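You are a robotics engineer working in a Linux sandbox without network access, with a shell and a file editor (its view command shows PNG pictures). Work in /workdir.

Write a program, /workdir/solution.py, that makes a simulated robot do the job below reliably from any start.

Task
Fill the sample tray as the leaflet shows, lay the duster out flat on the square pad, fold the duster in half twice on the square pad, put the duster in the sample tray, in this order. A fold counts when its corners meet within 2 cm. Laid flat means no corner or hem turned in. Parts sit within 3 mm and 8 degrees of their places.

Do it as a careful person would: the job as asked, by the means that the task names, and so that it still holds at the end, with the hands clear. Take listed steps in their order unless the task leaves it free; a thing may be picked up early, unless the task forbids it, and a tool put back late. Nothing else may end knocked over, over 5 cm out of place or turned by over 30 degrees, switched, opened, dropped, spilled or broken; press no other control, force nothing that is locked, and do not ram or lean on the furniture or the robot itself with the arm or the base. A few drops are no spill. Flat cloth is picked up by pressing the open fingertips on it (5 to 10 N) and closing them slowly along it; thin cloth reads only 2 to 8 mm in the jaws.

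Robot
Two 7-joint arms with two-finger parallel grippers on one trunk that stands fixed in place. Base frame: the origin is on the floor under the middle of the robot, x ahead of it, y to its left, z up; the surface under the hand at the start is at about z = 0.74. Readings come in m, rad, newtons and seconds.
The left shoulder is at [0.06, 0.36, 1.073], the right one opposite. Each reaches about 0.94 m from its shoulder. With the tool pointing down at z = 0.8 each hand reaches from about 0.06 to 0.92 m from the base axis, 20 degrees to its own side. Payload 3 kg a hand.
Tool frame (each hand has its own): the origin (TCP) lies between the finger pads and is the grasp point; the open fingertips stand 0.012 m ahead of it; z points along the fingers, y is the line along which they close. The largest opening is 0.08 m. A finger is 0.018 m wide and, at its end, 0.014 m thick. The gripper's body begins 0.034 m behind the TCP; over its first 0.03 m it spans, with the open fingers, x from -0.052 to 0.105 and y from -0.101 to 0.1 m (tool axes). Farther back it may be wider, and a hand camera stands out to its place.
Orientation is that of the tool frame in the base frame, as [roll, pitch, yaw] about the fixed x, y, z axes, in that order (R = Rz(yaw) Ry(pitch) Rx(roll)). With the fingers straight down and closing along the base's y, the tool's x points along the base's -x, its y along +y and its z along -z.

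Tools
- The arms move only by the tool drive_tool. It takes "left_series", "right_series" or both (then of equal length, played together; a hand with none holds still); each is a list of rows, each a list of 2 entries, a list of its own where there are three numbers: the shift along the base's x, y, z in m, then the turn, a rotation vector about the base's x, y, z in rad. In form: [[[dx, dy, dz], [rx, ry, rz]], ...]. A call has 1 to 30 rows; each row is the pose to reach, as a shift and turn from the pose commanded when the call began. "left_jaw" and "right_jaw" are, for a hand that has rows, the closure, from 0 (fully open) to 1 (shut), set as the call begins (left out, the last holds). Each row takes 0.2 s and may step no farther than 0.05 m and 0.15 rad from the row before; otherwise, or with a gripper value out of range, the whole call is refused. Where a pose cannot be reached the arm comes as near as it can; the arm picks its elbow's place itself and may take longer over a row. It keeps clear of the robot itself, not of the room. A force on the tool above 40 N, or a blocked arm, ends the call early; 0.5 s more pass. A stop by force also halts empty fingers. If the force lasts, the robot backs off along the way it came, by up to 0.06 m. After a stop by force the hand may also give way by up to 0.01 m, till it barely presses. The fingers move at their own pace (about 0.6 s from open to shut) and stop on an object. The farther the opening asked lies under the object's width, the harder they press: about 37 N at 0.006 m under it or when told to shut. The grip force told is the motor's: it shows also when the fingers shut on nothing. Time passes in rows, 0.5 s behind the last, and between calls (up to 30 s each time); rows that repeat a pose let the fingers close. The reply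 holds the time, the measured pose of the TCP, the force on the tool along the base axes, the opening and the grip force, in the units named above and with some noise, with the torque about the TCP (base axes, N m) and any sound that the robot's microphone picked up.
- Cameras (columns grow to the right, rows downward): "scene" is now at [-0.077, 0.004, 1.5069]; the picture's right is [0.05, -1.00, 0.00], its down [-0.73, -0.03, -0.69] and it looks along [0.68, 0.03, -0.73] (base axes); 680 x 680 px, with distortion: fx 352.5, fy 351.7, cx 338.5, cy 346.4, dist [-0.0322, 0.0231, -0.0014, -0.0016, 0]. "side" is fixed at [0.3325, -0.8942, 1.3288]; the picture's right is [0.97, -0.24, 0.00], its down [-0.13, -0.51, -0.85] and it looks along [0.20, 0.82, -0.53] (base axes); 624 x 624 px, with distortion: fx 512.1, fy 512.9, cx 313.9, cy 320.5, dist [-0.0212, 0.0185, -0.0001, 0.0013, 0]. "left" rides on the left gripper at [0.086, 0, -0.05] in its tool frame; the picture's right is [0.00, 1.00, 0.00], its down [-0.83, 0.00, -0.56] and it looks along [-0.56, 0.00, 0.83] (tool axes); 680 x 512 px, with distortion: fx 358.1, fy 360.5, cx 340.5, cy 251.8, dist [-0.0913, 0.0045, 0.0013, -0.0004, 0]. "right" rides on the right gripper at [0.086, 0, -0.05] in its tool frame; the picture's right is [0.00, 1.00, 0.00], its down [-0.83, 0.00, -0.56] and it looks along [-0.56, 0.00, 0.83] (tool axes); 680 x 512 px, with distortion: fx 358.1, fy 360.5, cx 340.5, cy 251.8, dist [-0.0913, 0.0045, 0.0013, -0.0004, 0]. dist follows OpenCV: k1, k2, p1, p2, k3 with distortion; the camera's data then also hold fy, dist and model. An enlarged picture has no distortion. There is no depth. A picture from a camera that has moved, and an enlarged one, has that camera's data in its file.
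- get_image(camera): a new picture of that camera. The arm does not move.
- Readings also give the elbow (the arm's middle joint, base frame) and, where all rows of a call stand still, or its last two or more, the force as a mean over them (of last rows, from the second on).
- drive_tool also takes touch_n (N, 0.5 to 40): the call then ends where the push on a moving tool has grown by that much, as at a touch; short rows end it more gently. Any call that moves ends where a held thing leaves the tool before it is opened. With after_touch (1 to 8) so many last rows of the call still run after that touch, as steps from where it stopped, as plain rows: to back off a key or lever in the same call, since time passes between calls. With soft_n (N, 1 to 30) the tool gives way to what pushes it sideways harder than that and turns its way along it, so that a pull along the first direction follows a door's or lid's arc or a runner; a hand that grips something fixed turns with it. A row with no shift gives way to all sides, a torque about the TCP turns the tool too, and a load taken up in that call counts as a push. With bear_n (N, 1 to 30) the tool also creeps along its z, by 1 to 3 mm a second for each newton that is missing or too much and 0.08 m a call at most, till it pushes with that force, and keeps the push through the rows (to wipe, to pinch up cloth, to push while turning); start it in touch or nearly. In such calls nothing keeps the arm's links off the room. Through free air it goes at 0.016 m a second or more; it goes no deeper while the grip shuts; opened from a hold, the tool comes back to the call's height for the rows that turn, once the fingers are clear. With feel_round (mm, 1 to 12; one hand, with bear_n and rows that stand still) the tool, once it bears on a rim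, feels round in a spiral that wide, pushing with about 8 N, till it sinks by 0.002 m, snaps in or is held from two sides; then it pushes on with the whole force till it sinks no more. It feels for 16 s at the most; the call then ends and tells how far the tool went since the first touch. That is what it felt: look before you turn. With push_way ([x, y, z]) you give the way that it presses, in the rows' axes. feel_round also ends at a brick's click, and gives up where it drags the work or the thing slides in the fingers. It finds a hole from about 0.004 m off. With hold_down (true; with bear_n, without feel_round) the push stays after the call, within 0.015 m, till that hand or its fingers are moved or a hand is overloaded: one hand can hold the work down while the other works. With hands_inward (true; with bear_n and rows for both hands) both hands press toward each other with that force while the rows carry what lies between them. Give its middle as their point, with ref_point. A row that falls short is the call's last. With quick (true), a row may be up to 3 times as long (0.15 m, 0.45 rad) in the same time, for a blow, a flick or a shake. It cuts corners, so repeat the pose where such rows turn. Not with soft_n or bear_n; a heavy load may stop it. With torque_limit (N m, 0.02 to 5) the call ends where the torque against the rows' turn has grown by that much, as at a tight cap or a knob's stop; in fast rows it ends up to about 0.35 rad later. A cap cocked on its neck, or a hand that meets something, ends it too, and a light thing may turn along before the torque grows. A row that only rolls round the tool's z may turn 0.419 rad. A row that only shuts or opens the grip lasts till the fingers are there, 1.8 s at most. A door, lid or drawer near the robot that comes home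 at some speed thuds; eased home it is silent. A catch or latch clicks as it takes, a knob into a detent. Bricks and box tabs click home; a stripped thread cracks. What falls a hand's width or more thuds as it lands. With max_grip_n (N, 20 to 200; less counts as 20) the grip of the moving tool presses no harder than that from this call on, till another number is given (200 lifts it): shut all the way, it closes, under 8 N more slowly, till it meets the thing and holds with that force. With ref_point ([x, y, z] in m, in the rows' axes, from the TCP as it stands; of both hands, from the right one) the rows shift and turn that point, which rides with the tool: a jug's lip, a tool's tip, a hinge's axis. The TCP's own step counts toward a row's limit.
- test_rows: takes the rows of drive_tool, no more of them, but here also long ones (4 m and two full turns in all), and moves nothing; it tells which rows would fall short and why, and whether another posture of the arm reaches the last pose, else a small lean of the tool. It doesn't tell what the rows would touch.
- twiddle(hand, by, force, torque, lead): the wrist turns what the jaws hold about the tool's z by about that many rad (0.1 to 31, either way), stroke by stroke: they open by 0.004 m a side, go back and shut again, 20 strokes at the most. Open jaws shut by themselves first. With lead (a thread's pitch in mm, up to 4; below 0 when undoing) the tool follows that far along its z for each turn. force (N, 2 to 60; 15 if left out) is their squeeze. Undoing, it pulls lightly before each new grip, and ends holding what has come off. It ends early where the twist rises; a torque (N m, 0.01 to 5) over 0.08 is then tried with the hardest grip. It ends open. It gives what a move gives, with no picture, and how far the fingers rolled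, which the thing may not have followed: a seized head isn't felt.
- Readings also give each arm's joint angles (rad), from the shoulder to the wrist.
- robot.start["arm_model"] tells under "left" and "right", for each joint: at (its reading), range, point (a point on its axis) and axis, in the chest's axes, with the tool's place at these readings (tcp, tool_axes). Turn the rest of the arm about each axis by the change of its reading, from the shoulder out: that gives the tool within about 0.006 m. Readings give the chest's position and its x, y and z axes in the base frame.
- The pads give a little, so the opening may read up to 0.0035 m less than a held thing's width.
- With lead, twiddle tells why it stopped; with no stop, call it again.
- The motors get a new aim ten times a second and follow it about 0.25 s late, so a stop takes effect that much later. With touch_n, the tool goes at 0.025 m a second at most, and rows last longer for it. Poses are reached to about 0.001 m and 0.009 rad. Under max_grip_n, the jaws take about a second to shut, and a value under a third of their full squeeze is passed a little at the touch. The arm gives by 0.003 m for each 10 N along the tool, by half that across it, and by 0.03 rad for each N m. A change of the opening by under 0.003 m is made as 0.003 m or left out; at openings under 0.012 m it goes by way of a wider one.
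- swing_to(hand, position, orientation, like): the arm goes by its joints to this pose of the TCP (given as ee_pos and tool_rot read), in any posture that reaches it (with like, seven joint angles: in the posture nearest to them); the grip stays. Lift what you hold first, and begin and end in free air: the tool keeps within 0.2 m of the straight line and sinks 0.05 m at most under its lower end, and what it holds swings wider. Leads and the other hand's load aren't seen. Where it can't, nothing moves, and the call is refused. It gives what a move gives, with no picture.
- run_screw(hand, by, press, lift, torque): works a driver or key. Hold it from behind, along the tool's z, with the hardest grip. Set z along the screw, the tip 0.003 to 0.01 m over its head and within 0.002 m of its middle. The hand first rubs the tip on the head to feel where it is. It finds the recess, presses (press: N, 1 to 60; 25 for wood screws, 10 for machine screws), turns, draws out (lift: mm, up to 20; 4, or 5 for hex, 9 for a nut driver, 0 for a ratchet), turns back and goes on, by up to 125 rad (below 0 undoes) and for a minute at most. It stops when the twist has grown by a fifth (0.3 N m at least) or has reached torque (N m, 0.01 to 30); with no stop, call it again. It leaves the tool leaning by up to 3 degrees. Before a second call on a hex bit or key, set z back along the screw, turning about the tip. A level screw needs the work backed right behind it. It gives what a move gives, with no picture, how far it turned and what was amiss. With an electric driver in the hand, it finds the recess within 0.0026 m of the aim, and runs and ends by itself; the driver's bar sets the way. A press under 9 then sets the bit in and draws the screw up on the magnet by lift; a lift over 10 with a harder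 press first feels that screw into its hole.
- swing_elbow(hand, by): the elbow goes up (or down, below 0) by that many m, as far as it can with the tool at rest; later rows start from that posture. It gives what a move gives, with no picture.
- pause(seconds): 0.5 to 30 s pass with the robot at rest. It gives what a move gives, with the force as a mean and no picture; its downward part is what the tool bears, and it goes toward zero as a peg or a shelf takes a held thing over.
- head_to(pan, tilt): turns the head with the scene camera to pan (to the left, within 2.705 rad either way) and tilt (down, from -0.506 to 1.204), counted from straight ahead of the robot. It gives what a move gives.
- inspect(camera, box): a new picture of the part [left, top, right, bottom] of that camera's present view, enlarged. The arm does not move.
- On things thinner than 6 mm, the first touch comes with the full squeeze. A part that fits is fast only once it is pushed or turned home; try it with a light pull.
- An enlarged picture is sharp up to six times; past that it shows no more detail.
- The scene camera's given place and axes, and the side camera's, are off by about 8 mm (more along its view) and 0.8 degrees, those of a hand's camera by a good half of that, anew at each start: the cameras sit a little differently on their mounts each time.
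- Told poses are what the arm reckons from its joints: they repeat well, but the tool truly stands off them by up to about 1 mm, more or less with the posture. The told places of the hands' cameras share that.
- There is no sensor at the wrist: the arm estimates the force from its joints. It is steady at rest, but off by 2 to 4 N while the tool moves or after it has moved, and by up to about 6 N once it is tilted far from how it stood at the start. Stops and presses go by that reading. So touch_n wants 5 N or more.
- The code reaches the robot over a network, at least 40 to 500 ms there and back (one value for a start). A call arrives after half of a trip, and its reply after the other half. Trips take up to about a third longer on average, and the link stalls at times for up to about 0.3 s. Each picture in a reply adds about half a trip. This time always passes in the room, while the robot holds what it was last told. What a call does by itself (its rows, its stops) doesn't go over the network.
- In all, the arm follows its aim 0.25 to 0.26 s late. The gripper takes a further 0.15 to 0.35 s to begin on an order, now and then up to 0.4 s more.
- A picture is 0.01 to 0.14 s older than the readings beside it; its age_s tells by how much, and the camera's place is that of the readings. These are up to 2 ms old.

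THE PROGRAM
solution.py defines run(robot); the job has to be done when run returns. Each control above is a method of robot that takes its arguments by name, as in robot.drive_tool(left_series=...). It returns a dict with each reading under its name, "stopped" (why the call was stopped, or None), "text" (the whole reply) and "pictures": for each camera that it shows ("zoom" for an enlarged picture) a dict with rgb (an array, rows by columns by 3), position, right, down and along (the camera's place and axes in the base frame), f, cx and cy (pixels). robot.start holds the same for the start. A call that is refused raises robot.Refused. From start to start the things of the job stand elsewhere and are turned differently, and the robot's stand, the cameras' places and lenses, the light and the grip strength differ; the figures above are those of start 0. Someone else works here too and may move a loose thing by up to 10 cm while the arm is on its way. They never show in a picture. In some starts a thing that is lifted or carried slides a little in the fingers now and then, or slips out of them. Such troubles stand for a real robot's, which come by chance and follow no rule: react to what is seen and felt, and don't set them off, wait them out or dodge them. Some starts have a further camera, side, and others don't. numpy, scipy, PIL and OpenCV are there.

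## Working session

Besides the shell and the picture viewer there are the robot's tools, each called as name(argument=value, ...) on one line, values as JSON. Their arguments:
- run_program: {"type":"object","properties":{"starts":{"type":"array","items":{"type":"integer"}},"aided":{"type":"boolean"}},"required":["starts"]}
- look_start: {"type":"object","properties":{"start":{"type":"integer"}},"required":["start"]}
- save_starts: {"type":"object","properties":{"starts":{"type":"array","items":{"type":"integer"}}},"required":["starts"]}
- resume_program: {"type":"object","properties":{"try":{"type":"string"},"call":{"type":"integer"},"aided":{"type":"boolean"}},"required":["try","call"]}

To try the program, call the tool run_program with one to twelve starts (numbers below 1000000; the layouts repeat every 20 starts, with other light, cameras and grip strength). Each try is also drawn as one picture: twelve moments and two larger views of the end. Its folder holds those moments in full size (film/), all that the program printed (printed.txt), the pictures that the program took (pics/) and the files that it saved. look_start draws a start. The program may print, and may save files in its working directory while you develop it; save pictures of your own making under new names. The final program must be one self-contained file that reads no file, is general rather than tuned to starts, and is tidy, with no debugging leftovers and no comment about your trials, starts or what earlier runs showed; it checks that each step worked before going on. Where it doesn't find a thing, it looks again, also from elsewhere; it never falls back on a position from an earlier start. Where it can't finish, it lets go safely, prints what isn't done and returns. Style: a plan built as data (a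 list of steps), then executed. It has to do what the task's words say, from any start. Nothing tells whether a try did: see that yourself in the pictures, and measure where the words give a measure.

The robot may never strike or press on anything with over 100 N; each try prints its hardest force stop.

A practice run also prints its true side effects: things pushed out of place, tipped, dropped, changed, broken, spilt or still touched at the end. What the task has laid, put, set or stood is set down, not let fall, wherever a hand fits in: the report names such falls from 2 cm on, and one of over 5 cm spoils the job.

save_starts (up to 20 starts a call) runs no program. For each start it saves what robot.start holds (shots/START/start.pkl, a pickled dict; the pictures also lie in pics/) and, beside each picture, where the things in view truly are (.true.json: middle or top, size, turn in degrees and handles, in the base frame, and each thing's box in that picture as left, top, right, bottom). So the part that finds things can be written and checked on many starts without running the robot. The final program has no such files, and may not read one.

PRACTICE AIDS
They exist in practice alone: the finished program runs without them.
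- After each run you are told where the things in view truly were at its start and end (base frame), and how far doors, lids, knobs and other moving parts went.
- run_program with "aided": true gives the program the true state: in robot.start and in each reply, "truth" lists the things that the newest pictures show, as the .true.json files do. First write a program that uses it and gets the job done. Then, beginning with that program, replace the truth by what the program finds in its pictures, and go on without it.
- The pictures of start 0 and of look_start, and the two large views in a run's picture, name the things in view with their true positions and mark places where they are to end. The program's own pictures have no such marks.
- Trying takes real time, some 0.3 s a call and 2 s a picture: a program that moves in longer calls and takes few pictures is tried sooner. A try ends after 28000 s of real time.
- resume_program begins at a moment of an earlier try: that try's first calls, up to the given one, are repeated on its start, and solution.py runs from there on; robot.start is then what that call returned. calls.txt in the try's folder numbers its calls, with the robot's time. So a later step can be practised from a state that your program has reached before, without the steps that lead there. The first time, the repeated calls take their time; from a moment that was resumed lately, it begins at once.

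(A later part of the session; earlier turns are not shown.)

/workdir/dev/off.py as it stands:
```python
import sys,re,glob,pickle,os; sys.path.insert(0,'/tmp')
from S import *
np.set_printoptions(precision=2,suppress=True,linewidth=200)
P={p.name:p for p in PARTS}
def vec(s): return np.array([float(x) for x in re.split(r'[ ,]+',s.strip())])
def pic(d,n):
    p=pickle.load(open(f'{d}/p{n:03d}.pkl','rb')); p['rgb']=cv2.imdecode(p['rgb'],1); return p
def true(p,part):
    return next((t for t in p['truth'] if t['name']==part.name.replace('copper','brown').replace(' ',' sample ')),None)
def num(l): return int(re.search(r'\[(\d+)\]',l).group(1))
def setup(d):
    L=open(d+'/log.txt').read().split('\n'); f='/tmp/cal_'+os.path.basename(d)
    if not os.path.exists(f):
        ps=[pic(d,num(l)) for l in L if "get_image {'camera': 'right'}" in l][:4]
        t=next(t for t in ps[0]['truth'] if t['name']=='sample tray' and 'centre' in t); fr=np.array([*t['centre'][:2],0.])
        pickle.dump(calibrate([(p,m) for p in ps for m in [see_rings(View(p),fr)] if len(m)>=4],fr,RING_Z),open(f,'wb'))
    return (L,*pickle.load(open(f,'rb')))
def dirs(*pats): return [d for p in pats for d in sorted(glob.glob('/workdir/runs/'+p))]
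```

```bash
cd /workdir; cat dev/e20.py; echo ------; cat dev/e19.py; echo -----; cat dev/devlib.py; echo ----; cat dev/can.py; grep EXP runs/070*/log.txt | cut -c1-220 | head -70
```

```text
import random
R=random.SystemRandom()
def check_fold(job,unfolded,fold): pass
strict_flat=is_flat
def TC(job,order=None):
    c=np.array(job.body.robot.thing('duster')['own_corners'])
    return c if order is None else c[order]
def fm(v): return '('+','.join('%4.0f'%(x*1000) for x in v)+')'
def state(job,order):
    c=TC(job,order); return {'right':(c[0],c[1]),'left':(c[3],c[2])}
def trial(job,order,kind):
    body=job.body; s0=state(job,order); side={'right':Y,'left':-Y}
    def P(hand,xy,z,lean=0.0,opening=0.03,turn=0.0):
        yaw=nearest_angle(bearing(side[hand]),easy_yaw(hand,xy))+turn*OUTWARD[hand]
        return skimming(hand,Pose(at_height(xy,0.76),yaw,X*lean),opening,TABLE_Z+z)
    par={}; mid={}
    if kind=='regrip':
        op=R.choice((0.036,0.05)); 
        for h in HANDS: par[h]=dict(h=R.choice((0.005,0.0065,0.008)),back=R.choice((0.008,0.016,0.024)),op=op,goal=R.choice((-0.008,0.0,0.008)))
        at={h:s0[h][0][:2]+side[h]*0.042-X*par[h]['back'] for h in HANDS}
        def level(h,z):
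            p=Pose(at_height(at[h],TABLE_Z+FINGERTIP+z),nearest_angle(bearing(side[h]),easy_yaw(h,at[h])))
            q=eased(h,p,heading(p.yaw),0.4) or p
            par[h]['lean']=np.linalg.norm(q.lean)
            return skimming(h,q,op,TABLE_Z+z)
        body.drive({h:[level(h,0.05)] for h in HANDS},opening=op)
        body.drive({h:[level(h,0.018),level(h,par[h]['h'])] for h in HANDS},step=0.012,settle=1)
        body.stay(HANDS,3,opening=0.0)
        g={h:body.pose(h) for h in HANDS}
        body.drive({h:[g[h].shifted([-0.01,0,0.02]),g[h].shifted([-0.04,0,0.04])] for h in HANDS},step=0.015,settle=1)
        mid=state(job,order)
        for h in HANDS: par[h]['o']=body.opening(h)
        for h in HANDS: par[h]['d']=par[h]['goal']-(s0[h][0][0]-s0[h][1][0])
        end={h:g[h].position[:2]+X*np.clip(par[h]['d'],-0.04,0.04)+Y*np.clip(s0[h][1][1]-s0[h][0][1]+0.003,-0.015,0.015) for h in HANDS}
        body.drive({h:[P(h,end[h]-X*0.015,0.022,0.1),P(h,end[h],0.011,0.2)] for h in HANDS},step=0.01,settle=1)
        body.stay(HANDS,2,opening=0.03)
        body.drive({h:[P(h,end[h]+X*0.012,0.009,-0.15),P(h,end[h]+X*0.04,0.009,-0.15),P(h,end[h]+X*0.045,0.05)] for h in HANDS},step=0.008)
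    else:
        far={h:max(s0[h][0][0],s0[h][1][0]) for h in HANDS}
        for h in HANDS: par[h]=dict(h=R.choice((0.005,0.006,0.007,0.008)))
        a,b={'roll':(-0.112,-0.137),'pull':(-0.07,-0.05),'peel':(0.018,-0.07)}[kind]
        at={h:np.array([(s0[h][0][0]+s0[h][1][0])/2 if kind!='peel' else far[h],s0[h][1][1]])+side[h]*0.045 for h in HANDS}
        body.drive({h:[P(h,at[h]+X*a,0.05,0,0.0)] for h in HANDS},opening=0.0)
        body.drive({h:[P(h,at[h]+X*a,0.015,0,0.0),P(h,at[h]+X*a,par[h]['h'],0,0.0),P(h,at[h]+X*a,par[h]['h'],0,0.0),P(h,at[h]+X*b,par[h]['h'],0,0.0),P(h,at[h]+X*b,par[h]['h'],0,0.0),P(h,at[h]+X*b,0.05,0,0.0)] for h in HANDS},step=0.008)
    s1=state(job,order)
    for h in HANDS:
        rel=lambda s:np.r_[s[h][0][:2]-s[h][1][:2],s[h][0][2]-TABLE_Z,s[h][1][2]-TABLE_Z]
        print('  EXP',kind,h[0],{k:round(v*1000,1) for k,v in par[h].items()},fm(rel(s0)),*(['mid top',fm(mid[h][0]-s0[h][0]),'bot',fm(mid[h][1]-s0[h][1])] if mid else []),'->',fm(rel(s1)),'bot',fm((s1[h][1]-s0[h][1])[:2]),body.robot.n)
    return max(distance(s1[h][0][:2],s1[h][1][:2]) for h in HANDS)
@dev
def run(robot):
    global CAP,is_flat; CAP=1380
    is_flat=lambda shape: strict_flat(shape) or robot.n>110 and shape.spread>0.88 and shape.sides.min()>0.245
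    job=Job(robot)
    execute([s for s in PLAN[:-4] if 'seat' not in s.name and 'parts' not in s.name and 'filled' not in s.name],job); print('frames',job.tray,job.pad,job.leaflet,job.body.camera_error)
    for cycle in range(4):
        try:
            c=TC(job); order=[int(np.argmax((c-c.mean(0))[:,:2]@w)) for w in SQUARE]
            print('STEP fold the duster in half',robot.n); fold_over(job,{"right":(0,1),"left":(3,2)},FIRST_FOLD); robot.cloth()
            print('STEP exp',robot.n)
            for kind in ('regrip',R.choice(('roll','pull')),'regrip','regrip','roll','regrip','peel'):
                if trial(job,order,kind)>0.07: break
        except Trouble as t: print('Could not',t); lay_aside(job)
        print('STEP lay',robot.n); lay_flat(job)
------
strict=check_fold
def check_fold(job,unfolded,fold):
    try: strict(job,unfolded,fold)
    except Trouble:
        print('  NOTE strict says no')
        if abs(2*job.duster.half-fold.size).max()>.03: raise
def look_down_on(job,place):
    for hand,other in (HANDS,HANDS[::-1]):
        pose=looking_pose(at_height(place,CLOTH_Z),0.3,bearing(place-SHOULDER[hand][:2])-OUTWARD[hand]*2.2)
        if in_reach(hand,pose): break
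    park(job,other); look_from(job,hand,pose) if not hasattr(job,'seen_'+hand) else job.body.move(hand,pose)
    setattr(job,'seen_'+hand,1)
    job.body.close_up(hand,at_height(place,CLOTH_Z),0.06); print('  ZOOM',job.body.robot.n,hand)
def hooked(step):
    def act(job):
        try: step.action(job)
        finally:
            if step.action is measure_pad: print('frames',job.tray,job.pad,job.leaflet,job.body.camera_error)
        for i in {fold_once:(2,1),fold_twice:(2,),settle:(2,)}.get(step.action,()):
            look_down_on(job,job.duster.tips[i].place+job.duster.tips[i].inward*0.015)
    return act
@dev
def run(robot):
    global CAP; CAP=2100
    job=Job(robot); acts={s.action:hooked(s) for s in PLAN}
    plan=[s._replace(action=acts[s.action],back_to=acts.get(s.back_to)) for s in PLAN]
    plan=[s for s in plan if 'seat' not in s.name and 'parts' not in s.name and 'filled' not in s.name]
    undone=execute(plan,job); print('NOTE undone',[s.name for s in undone]); park(job,*HANDS)
-----

# ======================= development only =======================
import os, pickle, time, traceback
_print = print
_log = []; _T0=time.time(); CAP=4200; SKIP=False
def print(*a):
    s = ' '.join(str(x) for x in a)
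    with open('log.txt', 'a') as f: f.write(s + '\n')
np.set_printoptions(precision=4, suppress=True, linewidth=200)
_KNOWN = ('clock','left_','right_','chest','head pan','left joints','right joints','taken')
class Spy:
    def __init__(s, robot):
        s._r = robot; s.start = robot.start; s.Refused = robot.Refused; s.n = 0; s.truth = robot.start.get('truth'); s.last=dict(robot.start); s.npic=0
    def __getattr__(s, name):
        f = getattr(s._r, name)
        def g(**k):
            if time.time()-_T0>CAP: raise SystemError('real time cap')
            try: r = f(**k)
            except s.Refused as e:
                print('   REFUSED', name, e); raise
            s.n += 1
            s.last.update({a:b for a,b in r.items() if a!='pictures'})
            if r.get('truth'): s.truth = r['truth']
            extra = [l.split('; the commanded')[0] for l in r['text'].split('\n') if not l.startswith(_KNOWN) and 'times; it has' not in l and 'stops so far' not in l]
            hs = [h for h in HANDS if h + '_series' in k]
            opts = {a: (round(b,3) if isinstance(b,float) else b) for a, b in k.items() if 'series' not in a}
            line = f"   [{s.n}] t={s.last['clock']} {name} {opts}"
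            if name != 'test_rows':
                for h in hs: line += f" {h[0].upper()}x{len(k[h+'_series'])} {r[h+'_ee_pos']} F{r[h+'_wrist_force']} o={r[h+'_opening']}/{r[h+'_finger_force']}"
            for c, p in r.get('pictures', {}).items():
                pickle.dump(dict(p, rgb=cv2.imencode('.png', p['rgb'])[1], cam=k.get('camera'), truth=s.truth), open(f'p{s.n:03d}.pkl', 'wb'))
            print(line, *extra)
            if hs or name.startswith('swing'): open('joints.txt','a').write(f"{s.n} "+' | '.join(f"{r[h+'_joint angles']} e{r[h+'_elbow']} p{r[h+'_ee_pos']} r{r[h+'_tool_rot']}" for h in HANDS)+'\n')
            return r
        return g
    def thing(s, name, key=None):
        for t in s.truth or []:
            if t['name'] == name and (key is None or key in t): return t
    def cloth(s, tag=''):
        t = s.thing('duster')
        if t:
            c = np.array(t['own_corners'])
            print('  TRUE', tag, 'open', t['lies_open'], 'top', t['top_z'], 'z', [int(round((q[2]-0.74)*1000)) for q in c], 'd', [int(round(1000*distance(c[i], c[j]))) for i, j in ((0,1),(1,2),(2,3),(3,0),(0,2),(1,3))], f'h{1000*max(distance(a[:2],b[:2]) for a in c for b in c):.0f}', t['own_corners'])
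        return t
    def seen(s, shape):
        if shape: print(f'  SHAPE [{s.n}] t={s.last["clock"]:.0f} {shape.spread:.3f}', 'size', (shape.half*2000).round().astype(int), 'sides', (shape.sides*1000).round().astype(int), 'clean', [round(t.clean, 1) for t in shape.tips], f'n{shape.notch*1000:.0f}', shape.frame.round(3))
        s.cloth()
def dev(fn):
    def run(robot):
        t0 = time.time()
        try: fn(Spy(robot))
        except Exception:
            print(traceback.format_exc()); _print('EXC', traceback.format_exc()[-300:])
        print('real', time.time() - t0)
    return run

def variant(options):
    for i in range(99):
        try: os.mkdir(f'/tmp/var/{i}'); break
        except FileExistsError: pass
    print('NOTE variant', i, options[i % len(options)], os.getcwd(), time.strftime('%T')); return options[i % len(options)]
----
from off import *
def C(l): c=np.array(eval(l[l.index('[['):]))*1000; c[:,2]-=740; return c
def folds(*pats):
    out=[]
    for d in dirs(*pats):
        L=open(d+'/log.txt').read().split('\n'); S=[i for i,l in enumerate(L) if l.startswith('STEP')]+[len(L)]; order=None
        for a,b in zip(S,S[1:]):
            seg=L[a:b]; kind=2 if 'again' in L[a] or 'fold_twice' in L[a] else 1 if 'fold' in L[a] else 3 if 'put' in L[a] or 'stow' in L[a] else 4 if 'settle' in L[a] else 0
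            T={}
            for i,l in enumerate(seg):
                if l.startswith('  TRUE'): T.setdefault(l.split()[1],C(l)); T['last']=C(l); T['n']=next((num(m) for m in seg[i::-1] if m.startswith('   [')),0)
            if kind==1 and 'before' in T:
                c=T['before']; m=c.mean(0); order=[int(np.argmax((c-m)[:,:2]@w)) for w in SQUARE]   # NR FR FL NL
            if kind and order and 'last' in T:
                o={k:(v[order] if k!='n' else v) for k,v in T.items()}; o.update(kind=kind,d=d,seg=seg,name=d.split('/')[-1].replace('_start',':'),failed=any('Could not' in l for l in seg))
                for l in seg:
                    if 'NOTE past' in l: o['past']=vec(l[l.index('[')+1:l.index(']')])
                    if 'NOTE beyond' in l: o['beyond']=int(l.split()[-1])
                out.append(o)
    return out
f=lambda v:'(%s)'%','.join('%3d'%round(x) for x in v)
if __name__=='__main__':
  F=folds(*sys.argv[1:])
  print('first: top-bottom right, left | z | bottom moved | past')
  for o in F:
    if o['kind']==1 and 'open' in o:
        c,b=o['open'],o['before']; print(o['name'],f(c[0,:2]-c[1,:2]),f(c[3,:2]-c[2,:2]),'z',f(c[:,2]),'was',f(b[:,2]),'mv',f(c[1,:2]-b[1,:2]),f(c[2,:2]-b[2,:2]),o.get('past'),o.get('beyond'),'X'*o['failed'])
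  print('second/stow: offsets from the bottom ply (FL): NL, NR, FR(top)')
  for o in F:
    if o['kind'] in (2,4) and 'open' in o:
        c=o['last']; print(o['name'],o['kind'],*[f(c[i,:2]-c[2,:2]) for i in (3,0,1)],'z',f(c[[2,3,0,1],2]),'h%.0f'%max(distance(p[:2],q[:2]) for p in c for q in c),o.get('past',''),o.get('beyond',''),'X'*o['failed'])
runs/070_start140/log.txt:  EXP regrip l {'h': 5.0, 'back': 16.0, 'op': 50.0, 'goal': 8.0, 'lean': np.float64(0.0), 'o': 3.8, 'd': np.float64(18.0)} ( -10,   6,   9,   4) mid top ( -44,  -5,  47) bot ( -49,  -6,  42) -> 
runs/070_start140/log.txt:  EXP regrip r {'h': 6.5, 'back': 16.0, 'op': 50.0, 'goal': -8.0, 'lean': np.float64(0.0), 'o': 0.0, 'd': np.float64(-14.0)} (   6,  12,  16,   7) mid top (   6,  18,  -1) bot (   8,  19,   1) -
runs/070_start140/log.txt:  EXP roll l {'h': 7.0} (  10,   1,  13,   3) -> (   9,   1,  14,   3) bot (   0,   0) 131
runs/070_start140/log.txt:  EXP roll r {'h': 8.0} (   6,   8,  16,   6) -> (   6,   9,  16,   6) bot (   0,   0) 131
runs/070_start140/log.txt:  EXP regrip l {'h': 6.5, 'back': 16.0, 'op': 50.0, 'goal': 8.0, 'lean': np.float64(0.0), 'o': 3.4, 'd': np.float64(-1.0)} (   9,   1,  14,   3) mid top ( -40,  -3,  43) bot ( -28,  -7,  42) -> 
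runs/070_start140/log.txt:  EXP regrip r {'h': 6.5, 'back': 16.0, 'op': 50.0, 'goal': 8.0, 'lean': np.float64(0.0), 'o': 0.0, 'd': np.float64(2.0)} (   6,   9,  16,   6) mid top (   7,   8,  -3) bot (   6,   9,   1) -> (
runs/070_start140/log.txt:  EXP regrip l {'h': 5.0, 'back': 8.0, 'op': 36.0, 'goal': -8.0, 'lean': np.float64(0.0), 'o': 1.6, 'd': np.float64(-16.0)} (   8,   2,  13,   1) mid top ( -25, -11,  41) bot (  18,  -1,   0) ->
runs/070_start140/log.txt:  EXP regrip r {'h': 6.5, 'back': 24.0, 'op': 36.0, 'goal': 0.0, 'lean': np.float64(0.0), 'o': 0.0, 'd': np.float64(-10.0)} (  10,   6,  15,   6) mid top (   5,   4,   1) bot (   5,   5,   0) ->
runs/070_start140/log.txt:  EXP roll l {'h': 8.0} (  -5,   0,   3,   1) -> ( -12,   4,   3,   7) bot (   2, -10) 147
runs/070_start140/log.txt:  EXP roll r {'h': 5.0} (  10,   4,  15,   6) -> (   7,   4,  12,   6) bot ( -16,  -5) 147
runs/070_start140/log.txt:  EXP regrip l {'h': 6.5, 'back': 16.0, 'op': 50.0, 'goal': -8.0, 'lean': np.float64(0.0), 'o': 3.2, 'd': np.float64(4.0)} ( -12,   4,   3,   7) mid top ( -32,  -7,  37) bot ( -39, -14,  38) -> 
runs/070_start140/log.txt:  EXP regrip r {'h': 8.0, 'back': 16.0, 'op': 50.0, 'goal': -8.0, 'lean': np.float64(380.0), 'o': 0.0, 'd': np.float64(-15.0)} (   7,   4,  12,   6) mid top (   3,   5,   1) bot (   2,   5,   0)
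runs/070_start140/log.txt:  EXP peel l {'h': 7.0} (  -6,  10,   3,   1) -> (   0,  17,   2,   1) bot ( -28, -26) 156
runs/070_start140/log.txt:  EXP peel r {'h': 7.0} (   8,   3,  13,   5) -> (   8,   5,  13,   6) bot (   2,   1) 156
runs/070_start149/log.txt:  EXP regrip l {'h': 6.5, 'back': 16.0, 'op': 36.0, 'goal': 8.0, 'lean': np.float64(0.0), 'o': 2.0, 'd': np.float64(10.0)} (  -2,   2,   4,   4) mid top ( -45,  -4,  22) bot (  -5,   0,   8) -> 
runs/070_start149/log.txt:  EXP regrip r {'h': 6.5, 'back': 8.0, 'op': 36.0, 'goal': 8.0, 'lean': np.float64(0.0), 'o': 1.6, 'd': np.float64(-3.0)} (  11,  19,  18,   2) mid top ( -34,  -2,  40) bot (   0,   0,   5) -> (
runs/070_start149/log.txt:  EXP pull l {'h': 8.0} (   1, -16,  10,  10) -> (   1, -16,  10,  10) bot (   0,   0) 141
runs/070_start149/log.txt:  EXP pull r {'h': 6.0} (  18,  -3,   2,   2) -> (  18,  -4,   2,   2) bot (   0,   0) 141
runs/070_start149/log.txt:  EXP regrip l {'h': 8.0, 'back': 24.0, 'op': 50.0, 'goal': 8.0, 'lean': np.float64(0.0), 'o': 2.3, 'd': np.float64(7.0)} (   1, -16,  10,  10) mid top ( -29,  -4,  -4) bot (  -3,  -3,   3) -> (
runs/070_start149/log.txt:  EXP regrip r {'h': 8.0, 'back': 24.0, 'op': 50.0, 'goal': -8.0, 'lean': np.float64(0.0), 'o': 2.0, 'd': np.float64(-26.0)} (  18,  -4,   2,   2) mid top ( -38,  10,  37) bot ( -39,   0,  40) -
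runs/070_start149/log.txt:  EXP regrip l {'h': 5.0, 'back': 16.0, 'op': 50.0, 'goal': 0.0, 'lean': np.float64(0.0), 'o': 2.3, 'd': np.float64(24.0)} ( -24, -10,  11,   6) mid top (  -8,  12,  -2) bot (  -6,   1,   3) -> 
runs/070_start149/log.txt:  EXP regrip r {'h': 6.5, 'back': 16.0, 'op': 50.0, 'goal': 0.0, 'lean': np.float64(0.0), 'o': 0.0, 'd': np.float64(9.0)} (  -9,   5,   9,   3) mid top (   3,   9,  -3) bot (  -2,   1,   0) -> (
runs/070_start149/log.txt:  EXP roll l {'h': 5.0} ( -21,   6,   9,   1) -> ( -21,   6,   9,   1) bot (   0,   0) 157
runs/070_start149/log.txt:  EXP roll r {'h': 5.0} (   5,  12,   5,   3) -> (   5,  12,   5,   3) bot (   0,   0) 157
runs/070_start149/log.txt:  EXP regrip l {'h': 6.5, 'back': 16.0, 'op': 50.0, 'goal': 8.0, 'lean': np.float64(0.0), 'o': 3.1, 'd': np.float64(29.0)} ( -21,   6,   9,   1) mid top ( -42,  -3,  35) bot ( -59,   0,  21) -> 
runs/070_start149/log.txt:  EXP regrip r {'h': 6.5, 'back': 16.0, 'op': 50.0, 'goal': 8.0, 'lean': np.float64(0.0), 'o': 0.0, 'd': np.float64(3.0)} (   5,  12,   5,   3) mid top (   5,  13,   1) bot (   9,  11,   0) -> (
runs/070_start149/log.txt:  EXP peel l {'h': 5.0} (  10,   2,  18,   1) -> (   2,   4,  22,   1) bot ( -47,  -2) 166
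runs/070_start149/log.txt:  EXP peel r {'h': 6.0} (  10,   5,   3,   3) -> (  17,   5,   3,   3) bot ( -22,  -1) 166
runs/070_start153/log.txt:  EXP regrip l {'h': 6.5, 'back': 16.0, 'op': 50.0, 'goal': 0.0, 'lean': np.float64(0.0), 'o': 2.2, 'd': np.float64(0.0)} (   0,  -2,   5,   3) mid top ( -37,  -7,  45) bot (   5,   0,   2) -> (
runs/070_start153/log.txt:  EXP regrip r {'h': 6.5, 'back': 16.0, 'op': 50.0, 'goal': 8.0, 'lean': np.float64(200.0), 'o': 2.2, 'd': np.float64(17.0)} (  -9,   3,   5,   3) mid top ( -33,   9,  38) bot (  -1,  -1,   0) -
runs/070_start153/log.txt:  EXP roll l {'h': 6.0} (   6,   2,   3,   4) -> (  12,   3,   3,   4) bot ( -11,   2) 164
runs/070_start153/log.txt:  EXP roll r {'h': 7.0} (   7,   8,   3,   3) -> (  11,   9,   3,   3) bot (  -1,   1) 164
runs/070_start153/log.txt:  EXP regrip l {'h': 8.0, 'back': 24.0, 'op': 50.0, 'goal': 8.0, 'lean': np.float64(0.0), 'o': 2.5, 'd': np.float64(-4.0)} (  12,   3,   3,   4) mid top ( -48,  -7,  45) bot (   6,  -2,   1) -> 
runs/070_start153/log.txt:  EXP regrip r {'h': 6.5, 'back': 24.0, 'op': 50.0, 'goal': 8.0, 'lean': np.float64(360.0), 'o': 2.2, 'd': np.float64(-3.0)} (  11,   9,   3,   3) mid top ( -40,  10,  43) bot ( -10,   0,   0) -
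runs/070_start153/log.txt:  EXP regrip l {'h': 8.0, 'back': 16.0, 'op': 36.0, 'goal': 0.0, 'lean': np.float64(0.0), 'o': 0.0, 'd': np.float64(2.0)} (  -2,   1,   4,   3) mid top (  -7,  -4,   1) bot (   0,  -1,   0) -> (
runs/070_start153/log.txt:  EXP regrip r {'h': 5.0, 'back': 8.0, 'op': 36.0, 'goal': 0.0, 'lean': np.float64(380.0), 'o': 1.9, 'd': np.float64(-11.0)} (  11,   2,   3,   3) mid top ( -30,   5,  43) bot (   1,  -1,   0) -
runs/070_start153/log.txt:  EXP roll l {'h': 7.0} (  -9,  -3,   5,   3) -> (  -9,  -3,   5,   3) bot (   0,   0) 180
runs/070_start153/log.txt:  EXP roll r {'h': 7.0} (  10,   0,   3,   3) -> (  10,   0,   3,   3) bot (   0,   0) 180
runs/070_start153/log.txt:  EXP regrip l {'h': 8.0, 'back': 16.0, 'op': 50.0, 'goal': -8.0, 'lean': np.float64(0.0), 'o': 0.0, 'd': np.float64(1.0)} (  -9,  -3,   5,   3) mid top (   0,  -3,   0) bot (   1,  -1,   0) -> 
runs/070_start153/log.txt:  EXP regrip r {'h': 8.0, 'back': 8.0, 'op': 50.0, 'goal': -8.0, 'lean': np.float64(360.0), 'o': 1.9, 'd': np.float64(-18.0)} (  10,   0,   3,   3) mid top ( -29,   6,  44) bot (   1,   0,   0) 
runs/070_start153/log.txt:  EXP peel l {'h': 5.0} ( -10,  -4,   5,   3) -> ( -15,  -4,  10,   3) bot ( -57,  -1) 189
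runs/070_start153/log.txt:  EXP peel r {'h': 5.0} ( -11,  -4,   5,   3) -> ( -51,  -4,   5,   3) bot ( -32,   5) 189
runs/070_start155/log.txt:  EXP regrip l {'h': 5.0, 'back': 8.0, 'op': 36.0, 'goal': 8.0, 'lean': np.float64(0.0), 'o': 2.2, 'd': np.float64(4.0)} (   4,   3,  17,  14) mid top ( -30, -11,  32) bot (   7,  -6,   6) -> ( 
runs/070_start155/log.txt:  EXP regrip r {'h': 6.5, 'back': 16.0, 'op': 36.0, 'goal': -8.0, 'lean': np.float64(0.0), 'o': 1.8, 'd': np.float64(-12.0)} (   4,   4,  10,   8) mid top ( -50,  -1,  44) bot (  -3,  -1,   0) -
runs/070_start155/log.txt:  EXP roll l {'h': 6.0} (   3,  -1,  17,  14) -> (   3,  -1,  17,  15) bot (  -1,  -1) 146
runs/070_start155/log.txt:  EXP roll r {'h': 5.0} (  -1,   3,   9,   8) -> (  -1,   3,   9,   8) bot (  -4,  -2) 146
runs/070_start155/log.txt:  EXP regrip l {'h': 8.0, 'back': 8.0, 'op': 50.0, 'goal': 8.0, 'lean': np.float64(0.0), 'o': 0.0, 'd': np.float64(5.0)} (   3,  -1,  17,  15) mid top (   1, -22,  -9) bot (  -3,  -6,   4) -> ( 
runs/070_start155/log.txt:  EXP regrip r {'h': 5.0, 'back': 24.0, 'op': 50.0, 'goal': 0.0, 'lean': np.float64(0.0), 'o': 8.0, 'd': np.float64(1.0)} (  -1,   3,   9,   8) mid top ( -48,   3,  35) bot (   9,   6,  -2) -> (
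runs/070_start155/log.txt:  EXP regrip l {'h': 8.0, 'back': 24.0, 'op': 50.0, 'goal': 0.0, 'lean': np.float64(0.0), 'o': 2.0, 'd': np.float64(-8.0)} (   8, -15,   7,  19) mid top ( -35, -16,  38) bot (  -1,  -1,   1) -> 
runs/070_start155/log.txt:  EXP regrip r {'h': 8.0, 'back': 16.0, 'op': 50.0, 'goal': -8.0, 'lean': np.float64(0.0), 'o': 2.5, 'd': np.float64(10.0)} ( -18,   3,   6,   8) mid top ( -39,   2,  46) bot (   0,   0,   0) ->
runs/070_start155/log.txt:  EXP roll l {'h': 8.0} (  12, -15,   1,  13) -> (  11, -14,   2,  14) bot (   0,   0) 162
runs/070_start155/log.txt:  EXP roll r {'h': 7.0} (   8,   8,   3,   8) -> (   8,   8,   3,   8) bot (   0,   0) 162
runs/070_start155/log.txt:  EXP regrip l {'h': 5.0, 'back': 24.0, 'op': 50.0, 'goal': 8.0, 'lean': np.float64(0.0), 'o': 3.5, 'd': np.float64(-3.0)} (  11, -14,   2,  14) mid top ( -35, -13,  40) bot (   3,  -4,   6) -> 
runs/070_start155/log.txt:  EXP regrip r {'h': 5.0, 'back': 8.0, 'op': 50.0, 'goal': 0.0, 'lean': np.float64(0.0), 'o': 2.5, 'd': np.float64(-8.0)} (   8,   8,   3,   8) mid top ( -32,   0,  46) bot (  17,   2,   0) -> (
runs/070_start155/log.txt:  EXP peel l {'h': 5.0} (  20, -23,   1,   9) -> ( -26, -17,   5,  19) bot (  -7,  -6) 171
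runs/070_start155/log.txt:  EXP peel r {'h': 8.0} (   7,   4,   1,   9) -> (   8,  14,   1,   9) bot (   0,   0) 171
runs/070_start160/log.txt:  EXP regrip l {'h': 5.0, 'back': 8.0, 'op': 50.0, 'goal': -8.0, 'lean': np.float64(0.0), 'o': 2.3, 'd': np.float64(1.0)} (  -9,  -4,  24,   8) mid top ( -69, -11,  34) bot ( -47,  -8,  49) -> (
runs/070_start160/log.txt:  EXP regrip r {'h': 6.5, 'back': 24.0, 'op': 50.0, 'goal': 0.0, 'lean': np.float64(160.0), 'o': 2.3, 'd': np.float64(-2.0)} (   2,   4,  19,  15) mid top ( -45,  13,  40) bot (  -5,   2,   1) -
runs/070_start160/log.txt:  EXP roll l {'h': 5.0} (   6,  -5,  12,   5) -> (   6,  -4,  13,   6) bot ( -27,   7) 164
runs/070_start160/log.txt:  EXP roll r {'h': 5.0} (  -4,   1,  10,  11) -> (  -3,   0,  11,  12) bot ( -19,   4) 164
runs/070_start160/log.txt:  EXP regrip l {'h': 5.0, 'back': 16.0, 'op': 36.0, 'goal': -8.0, 'lean': np.float64(0.0), 'o': 2.0, 'd': np.float64(-14.0)} (   6,  -4,  13,   6) mid top ( -68,  -9,  51) bot (   8,   2,   4) -
runs/070_start160/log.txt:  EXP regrip r {'h': 5.0, 'back': 16.0, 'op': 36.0, 'goal': 8.0, 'lean': np.float64(120.0), 'o': 2.3, 'd': np.float64(11.0)} (  -3,   0,  11,  12) mid top ( -39,   4,  45) bot (  -4,   0,   2) -
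runs/070_start165/log.txt:  EXP regrip l {'h': 5.0, 'back': 24.0, 'op': 50.0, 'goal': 8.0, 'lean': np.float64(0.0), 'o': 2.7, 'd': np.float64(16.0)} (  -8,  -3,  15,  12) mid top ( -45, -28,  40) bot (   3, -19,   1) -> 
runs/070_start165/log.txt:  EXP regrip r {'h': 5.0, 'back': 24.0, 'op': 50.0, 'goal': 8.0, 'lean': np.float64(0.0), 'o': 4.6, 'd': np.float64(6.0)} (   2,   1,  11,   9) mid top ( -47,   9,  49) bot ( -43,  10,  43) -> (
runs/070_start165/log.txt:  EXP pull l {'h': 7.0} (  -4, -11,  10,  12) -> (  -4, -11,  10,  12) bot (   0,   0) 149
runs/070_start165/log.txt:  EXP pull r {'h': 7.0} (  17,   5,   3,   3) -> (  17,   5,   3,   3) bot (   0,   0) 149
runs/070_start165/log.txt:  EXP regrip l {'h': 6.5, 'back': 8.0, 'op': 36.0, 'goal': 8.0, 'lean': np.float64(0.0), 'o': 3.2, 'd': np.float64(12.0)} (  -4, -11,  10,  12) mid top ( -38,  -2,  50) bot ( -34,  -6,  43) -> (
runs/070_start165/log.txt:  EXP regrip r {'h': 5.0, 'back': 24.0, 'op': 36.0, 'goal': -8.0, 'lean': np.float64(0.0), 'o': 4.0, 'd': np.float64(-25.0)} (  17,   5,   3,   3) mid top ( -41,   8,  45) bot ( -34,   2,  37) -
runs/070_start165/log.txt:  EXP regrip l {'h': 8.0, 'back': 24.0, 'op': 50.0, 'goal': -8.0, 'lean': np.float64(0.0), 'o': 3.0, 'd': np.float64(-10.0)} (   2, -10,   9,   4) mid top ( -49,  -4,  51) bot ( -40,  -6,  53) -
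runs/070_start165/log.txt:  EXP regrip r {'h': 8.0, 'back': 24.0, 'op': 50.0, 'goal': 8.0, 'lean': np.float64(0.0), 'o': 3.6, 'd': np.float64(-7.0)} (  15,  -3,   6,   3) mid top ( -40,   9,  43) bot ( -37,   1,  36) -> 
```

```bash
cd /workdir/dev; cat ../src/*.py > /tmp/S.py; cat zs.py; cat off.py; python zs.py 1 6 260 '069*'
```

```text
# zs.py stage(1,2,3) cols px globs: raw corner zooms with true corners
from off import *
def camerr(d):
    l=next(l for l in open(d+'/log.txt') if l.startswith('frames')); return {h:vec(re.search(h+r"': array\(\[([^\]]*)\]",l).group(1)) for h in HANDS}
def zooms(d,stage):
    st=0
    for l in open(d+'/log.txt'):
        if l.startswith('STEP'): st=2 if 'half again' in l else 1 if 'in half' in l else 3
        if l.startswith('  ZOOM') and st==stage: yield int(l.split()[1])
if __name__=='__main__':
    stage,cols,px=map(int,sys.argv[1:4]); ims=[]
    for d in dirs(*sys.argv[4:]):
        for n in zooms(d,stage):
            p=pic(d,n); v=View(p,camerr(d)[p['cam']]); c=np.array(next(t for t in p['truth'] if t['name']=='duster')['own_corners'])
            im=np.ascontiguousarray(p['rgb'][...,::-1])
            for q in c:
                a=v.project(q); cv2.circle(im,tuple(int(x) for x in a),5,(255,0,0),2); cv2.putText(im,'%d'%round((q[2]-.74)*1000),(int(a[0])+8,int(a[1])),0,.8,(255,0,0),2)
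            h,w=im.shape[:2]; im=cv2.resize(im[:,(w-h)//2:(w+h)//2],(px,px),interpolation=cv2.INTER_AREA); cv2.putText(im,d[-2:]+':%d'%n,(3,14),0,.5,(0,0,0),1); ims.append(im)
    ims+=[ims[0]*0]*(-len(ims)%cols); cv2.imwrite('../view/a.png',np.vstack([np.hstack(ims[i:i+cols]) for i in range(0,len(ims),cols)]))
import sys,re,glob,pickle,os; sys.path.insert(0,'/tmp')
from S import *
np.set_printoptions(precision=2,suppress=True,linewidth=200)
P={p.name:p for p in PARTS}
def vec(s): return np.array([float(x) for x in re.split(r'[ ,]+',s.strip())])
def pic(d,n):
    p=pickle.load(open(f'{d}/p{n:03d}.pkl','rb')); p['rgb']=cv2.imdecode(p['rgb'],1); return p
def true(p,part):
    return next((t for t in p['truth'] if t['name']==part.name.replace('copper','brown').replace(' ',' sample ')),None)
def num(l): return int(re.search(r'\[(\d+)\]',l).group(1))
def setup(d):
    L=open(d+'/log.txt').read().split('\n'); f='/tmp/cal_'+os.path.basename(d)
    if not os.path.exists(f):
        ps=[pic(d,num(l)) for l in L if "get_image {'camera': 'right'}" in l][:4]
        t=next(t for t in ps[0]['truth'] if t['name']=='sample tray' and 'centre' in t); fr=np.array([*t['centre'][:2],0.])
        pickle.dump(calibrate([(p,m) for p in ps for m in [see_rings(View(p),fr)] if len(m)>=4],fr,RING_Z),open(f,'wb'))
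    return (L,*pickle.load(open(f,'rb')))
def dirs(*pats): return [d for p in pats for d in sorted(glob.glob('/workdir/runs/'+p))]
```

View /workdir/view/a.png

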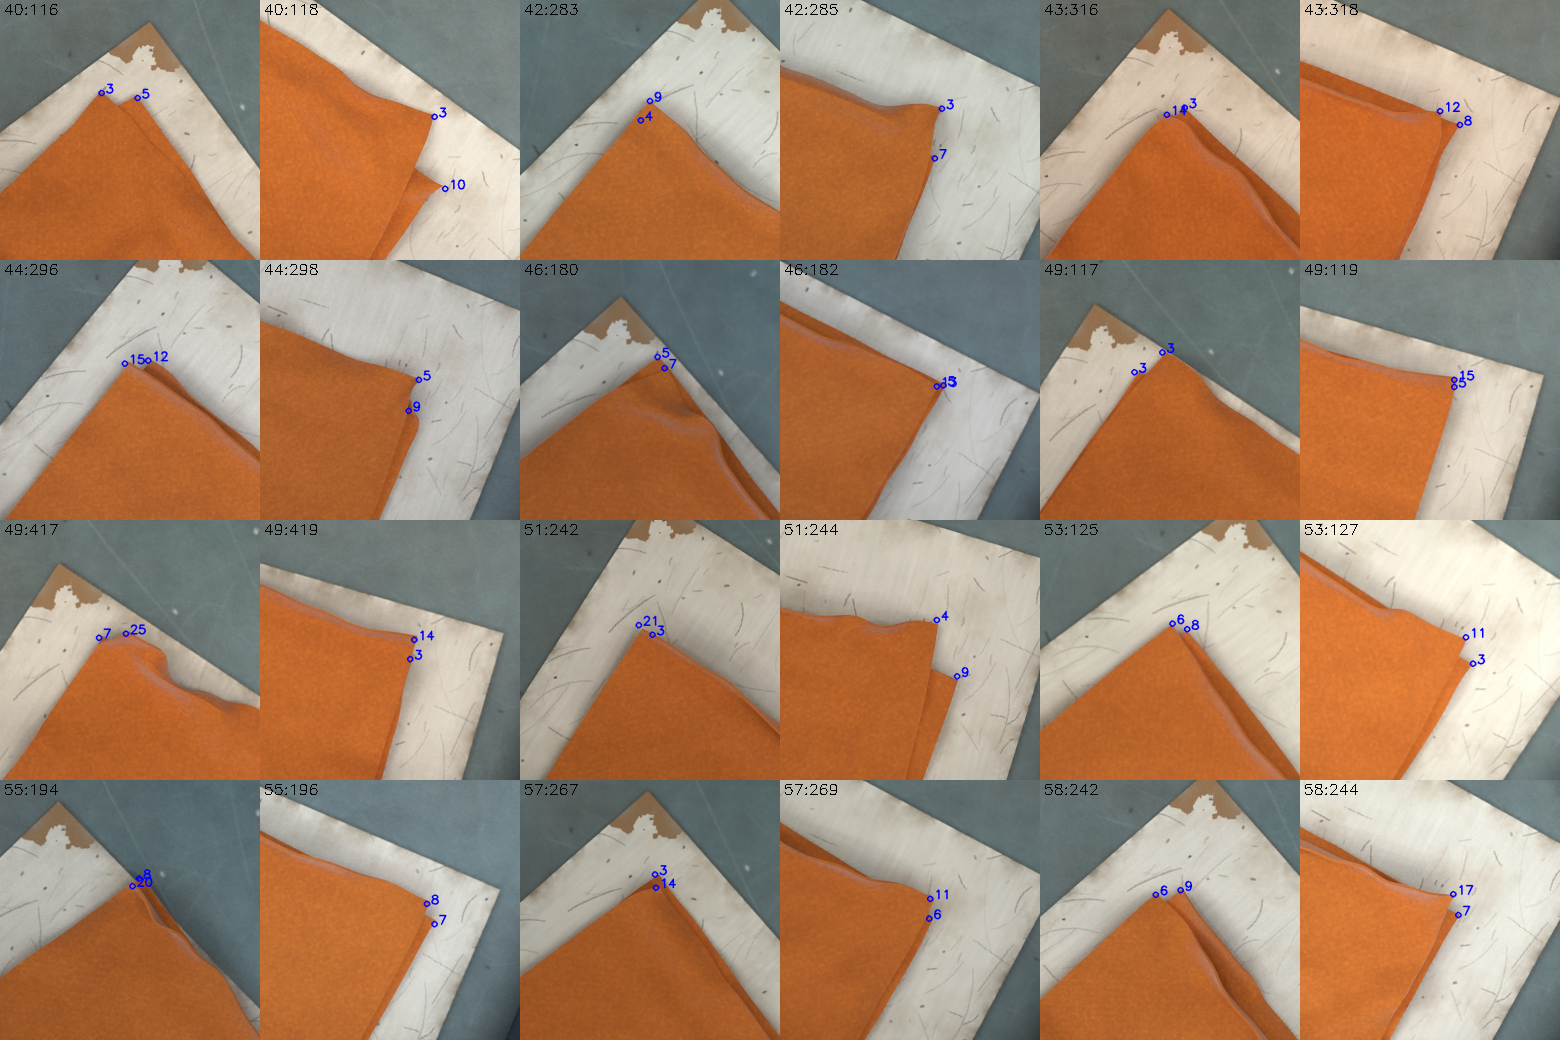

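```bash
cd /workdir/dev; python zs.py 2 6 260 '069*'; cp ../view/a.png /tmp/a2.png; python zs.py 3 6 260 '069*'; python -c "
import cv2,numpy as np
a=cv2.imread('/tmp/a2.png');b=cv2.imread('../view/a.png');cv2.imwrite('../view/a.png',np.vstack([a,b]))"; python can.py '069*'
```

```text
first: top-bottom right, left | z | bottom moved | past
069:140 ( 24, 23) (-12, 12) z (  3, 10,  5,  3) was (  6, 11, 11,  8) mv (  0, -2) (  0, -2) [34. 34.] 23 
069:142 ( 22,  7) (  9,  3) z (  3,  7,  4,  9) was ( 19, 21,  6,  7) mv (  3, -5) ( -1,  0) [17. 19.] 21 
069:143 (  2, 11) ( -8,  4) z ( 12,  8,  3, 14) was (  8,  9,  3,  3) mv (  8,  1) (  2,  0) [17. 21.] 13 
069:144 ( 15,  1) ( -8,  7) z (  5,  9, 12, 15) was ( 11,  9, 13,  3) mv ( -2,  1) (  3,  1) [17. 19.] 8 
069:146 ( -2,  3) ( -1, -6) z ( 13,  5,  5,  7) was (  4,  5,  9, 13) mv ( -2,  2) ( 15,  1) [20. 22.] 16 
069:149 (  3,  1) ( 15, -6) z ( 15,  5,  3,  3) was (  8,  8,  8,  3) mv ( -3,  1) ( -1,  4) [17. 34.] 13 
069:149 (  9,  1) (  8,-10) z ( 14,  3,  7, 25) was (  3,  3, 12,  3) mv ( -5, -1) (  6,  0) [17. 19.] 19 
069:151 ( 22, 16) (  0,  7) z (  4,  9,  3, 21) was (  6, 10,  3,  3) mv ( -2,  1) (  2, -1) [17. 19.] 17 
069:153 (  8, 10) ( -4,  6) z ( 11,  3,  8,  6) was (  5,  3, 11, 14) mv ( -1, -2) (  2,  1) [17. 22.] 10 
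069:155 (  7,  7) ( -5, -1) z (  8,  7,  8, 20) was ( 10, 11, 13,  5) mv ( -4, -1) ( 13,  0) [17. 22.] 13 
069:157 (  8,  4) ( -4, -5) z ( 11,  6,  3, 14) was (  5, 12,  3,  6) mv ( -7,  0) ( 10,  3) [24. 24.] 16 
069:158 (  7,  7) (-10,  6) z ( 17,  7,  9,  6) was (  8, 12,  9,  5) mv (  3,  1) (  8, -2) [17. 19.] 12 
second/stow: offsets from the bottom ply (FL): NL, NR, FR(top)
069:140 2 (-11, 12) ( -3,  2) (-25, 12) z (  4,  3, 14, 13) h28 [34.] 7 
069:140 4 (-14,  9) (-14, -4) (-35, -9) z (  8,  6, 13, 14) h36   
069:142 2 (  9,  3) (  8,  7) (-10,  5) z (  3,  5, 20, 15) h19 [34.] 6 
069:142 4 (  6,  0) (  5,  3) ( -5, -7) z (  6, 10, 22, 17) h14   
069:143 2 ( -3,  6) ( -3, 11) ( -1,  9) z (  3,  7, 13, 22) h11 [34.] 12 
069:143 4 ( -5, -4) ( -4, -3) (  4, -7) z (  6, 12, 17, 23) h9   
069:144 2 ( -9,  7) (-17, 26) (-25, 18) z ( 12, 16, 10,  8) h31 [34.] 12 
069:144 4 ( -7,  2) (-18, 19) (-22,  7) z ( 16, 17, 13, 13) h26   
069:146 2 (  0, -3) ( -7, 11) (  0,  3) z (  4,  8,  9, 14) h16 [34.] 8 
069:146 4 (  2, -2) ( -8,  7) (  2,  1) z (  8, 11, 13, 16) h13   
069:149 2 ( 14, -5) ( 10,  0) ( 10,-11) z (  3,  3, 11, 13) h15 [34.] 7 
069:149 4 ( 37, -3) ( 70,-19) ( 86,-46) z (  6,  6,  6, 20) h98   X
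069:149 2 ( 17, -3) ( 11, -1) ( -3, -7) z (  3,  8, 11, 18) h20 [34.] 11 
069:149 4 ( 15,  1) (  4,  0) ( -2,-13) z (  7, 13, 14, 20) h22   
069:151 2 (  2,  7) (  2,  4) (-16,  3) z (  3, 19, 20, 13) h18 [34.] 15 
069:151 4 ( -7,  3) ( -7, -2) (-22, -7) z (  6, 27, 16, 14) h23   
069:153 2 ( -5,  7) (  2, 18) ( -7, 13) z (  5,  3,  9, 20) h18 [34.] 17 
069:153 4 ( -7,  2) ( -2, 11) ( -6,  3) z (  8,  7, 13, 23) h11   
069:155 2 (  2,  1) ( -6,  9) ( -9,  8) z (  6, 14, 14, 15) h13 [34.] 8 
069:155 4 ( -4, -3) (-14, -4) (-11, -6) z ( 11, 20, 16, 15) h15   
069:157 2 ( -2, -2) ( -3,  3) ( -9, -1) z (  3, 11, 12, 12) h9 [34.] 4 
069:157 4 ( -1, -4) ( -6, -2) ( -3,-13) z (  6, 15, 16, 15) h13   
069:158 2 (-11,  7) (  4,  5) ( -7,  5) z (  6,  3,  9, 13) h15 [34.] 5 
069:158 4 (-14,  3) (  1,  3) ( -4,  1) z (  9,  8, 13, 15) h15   
```

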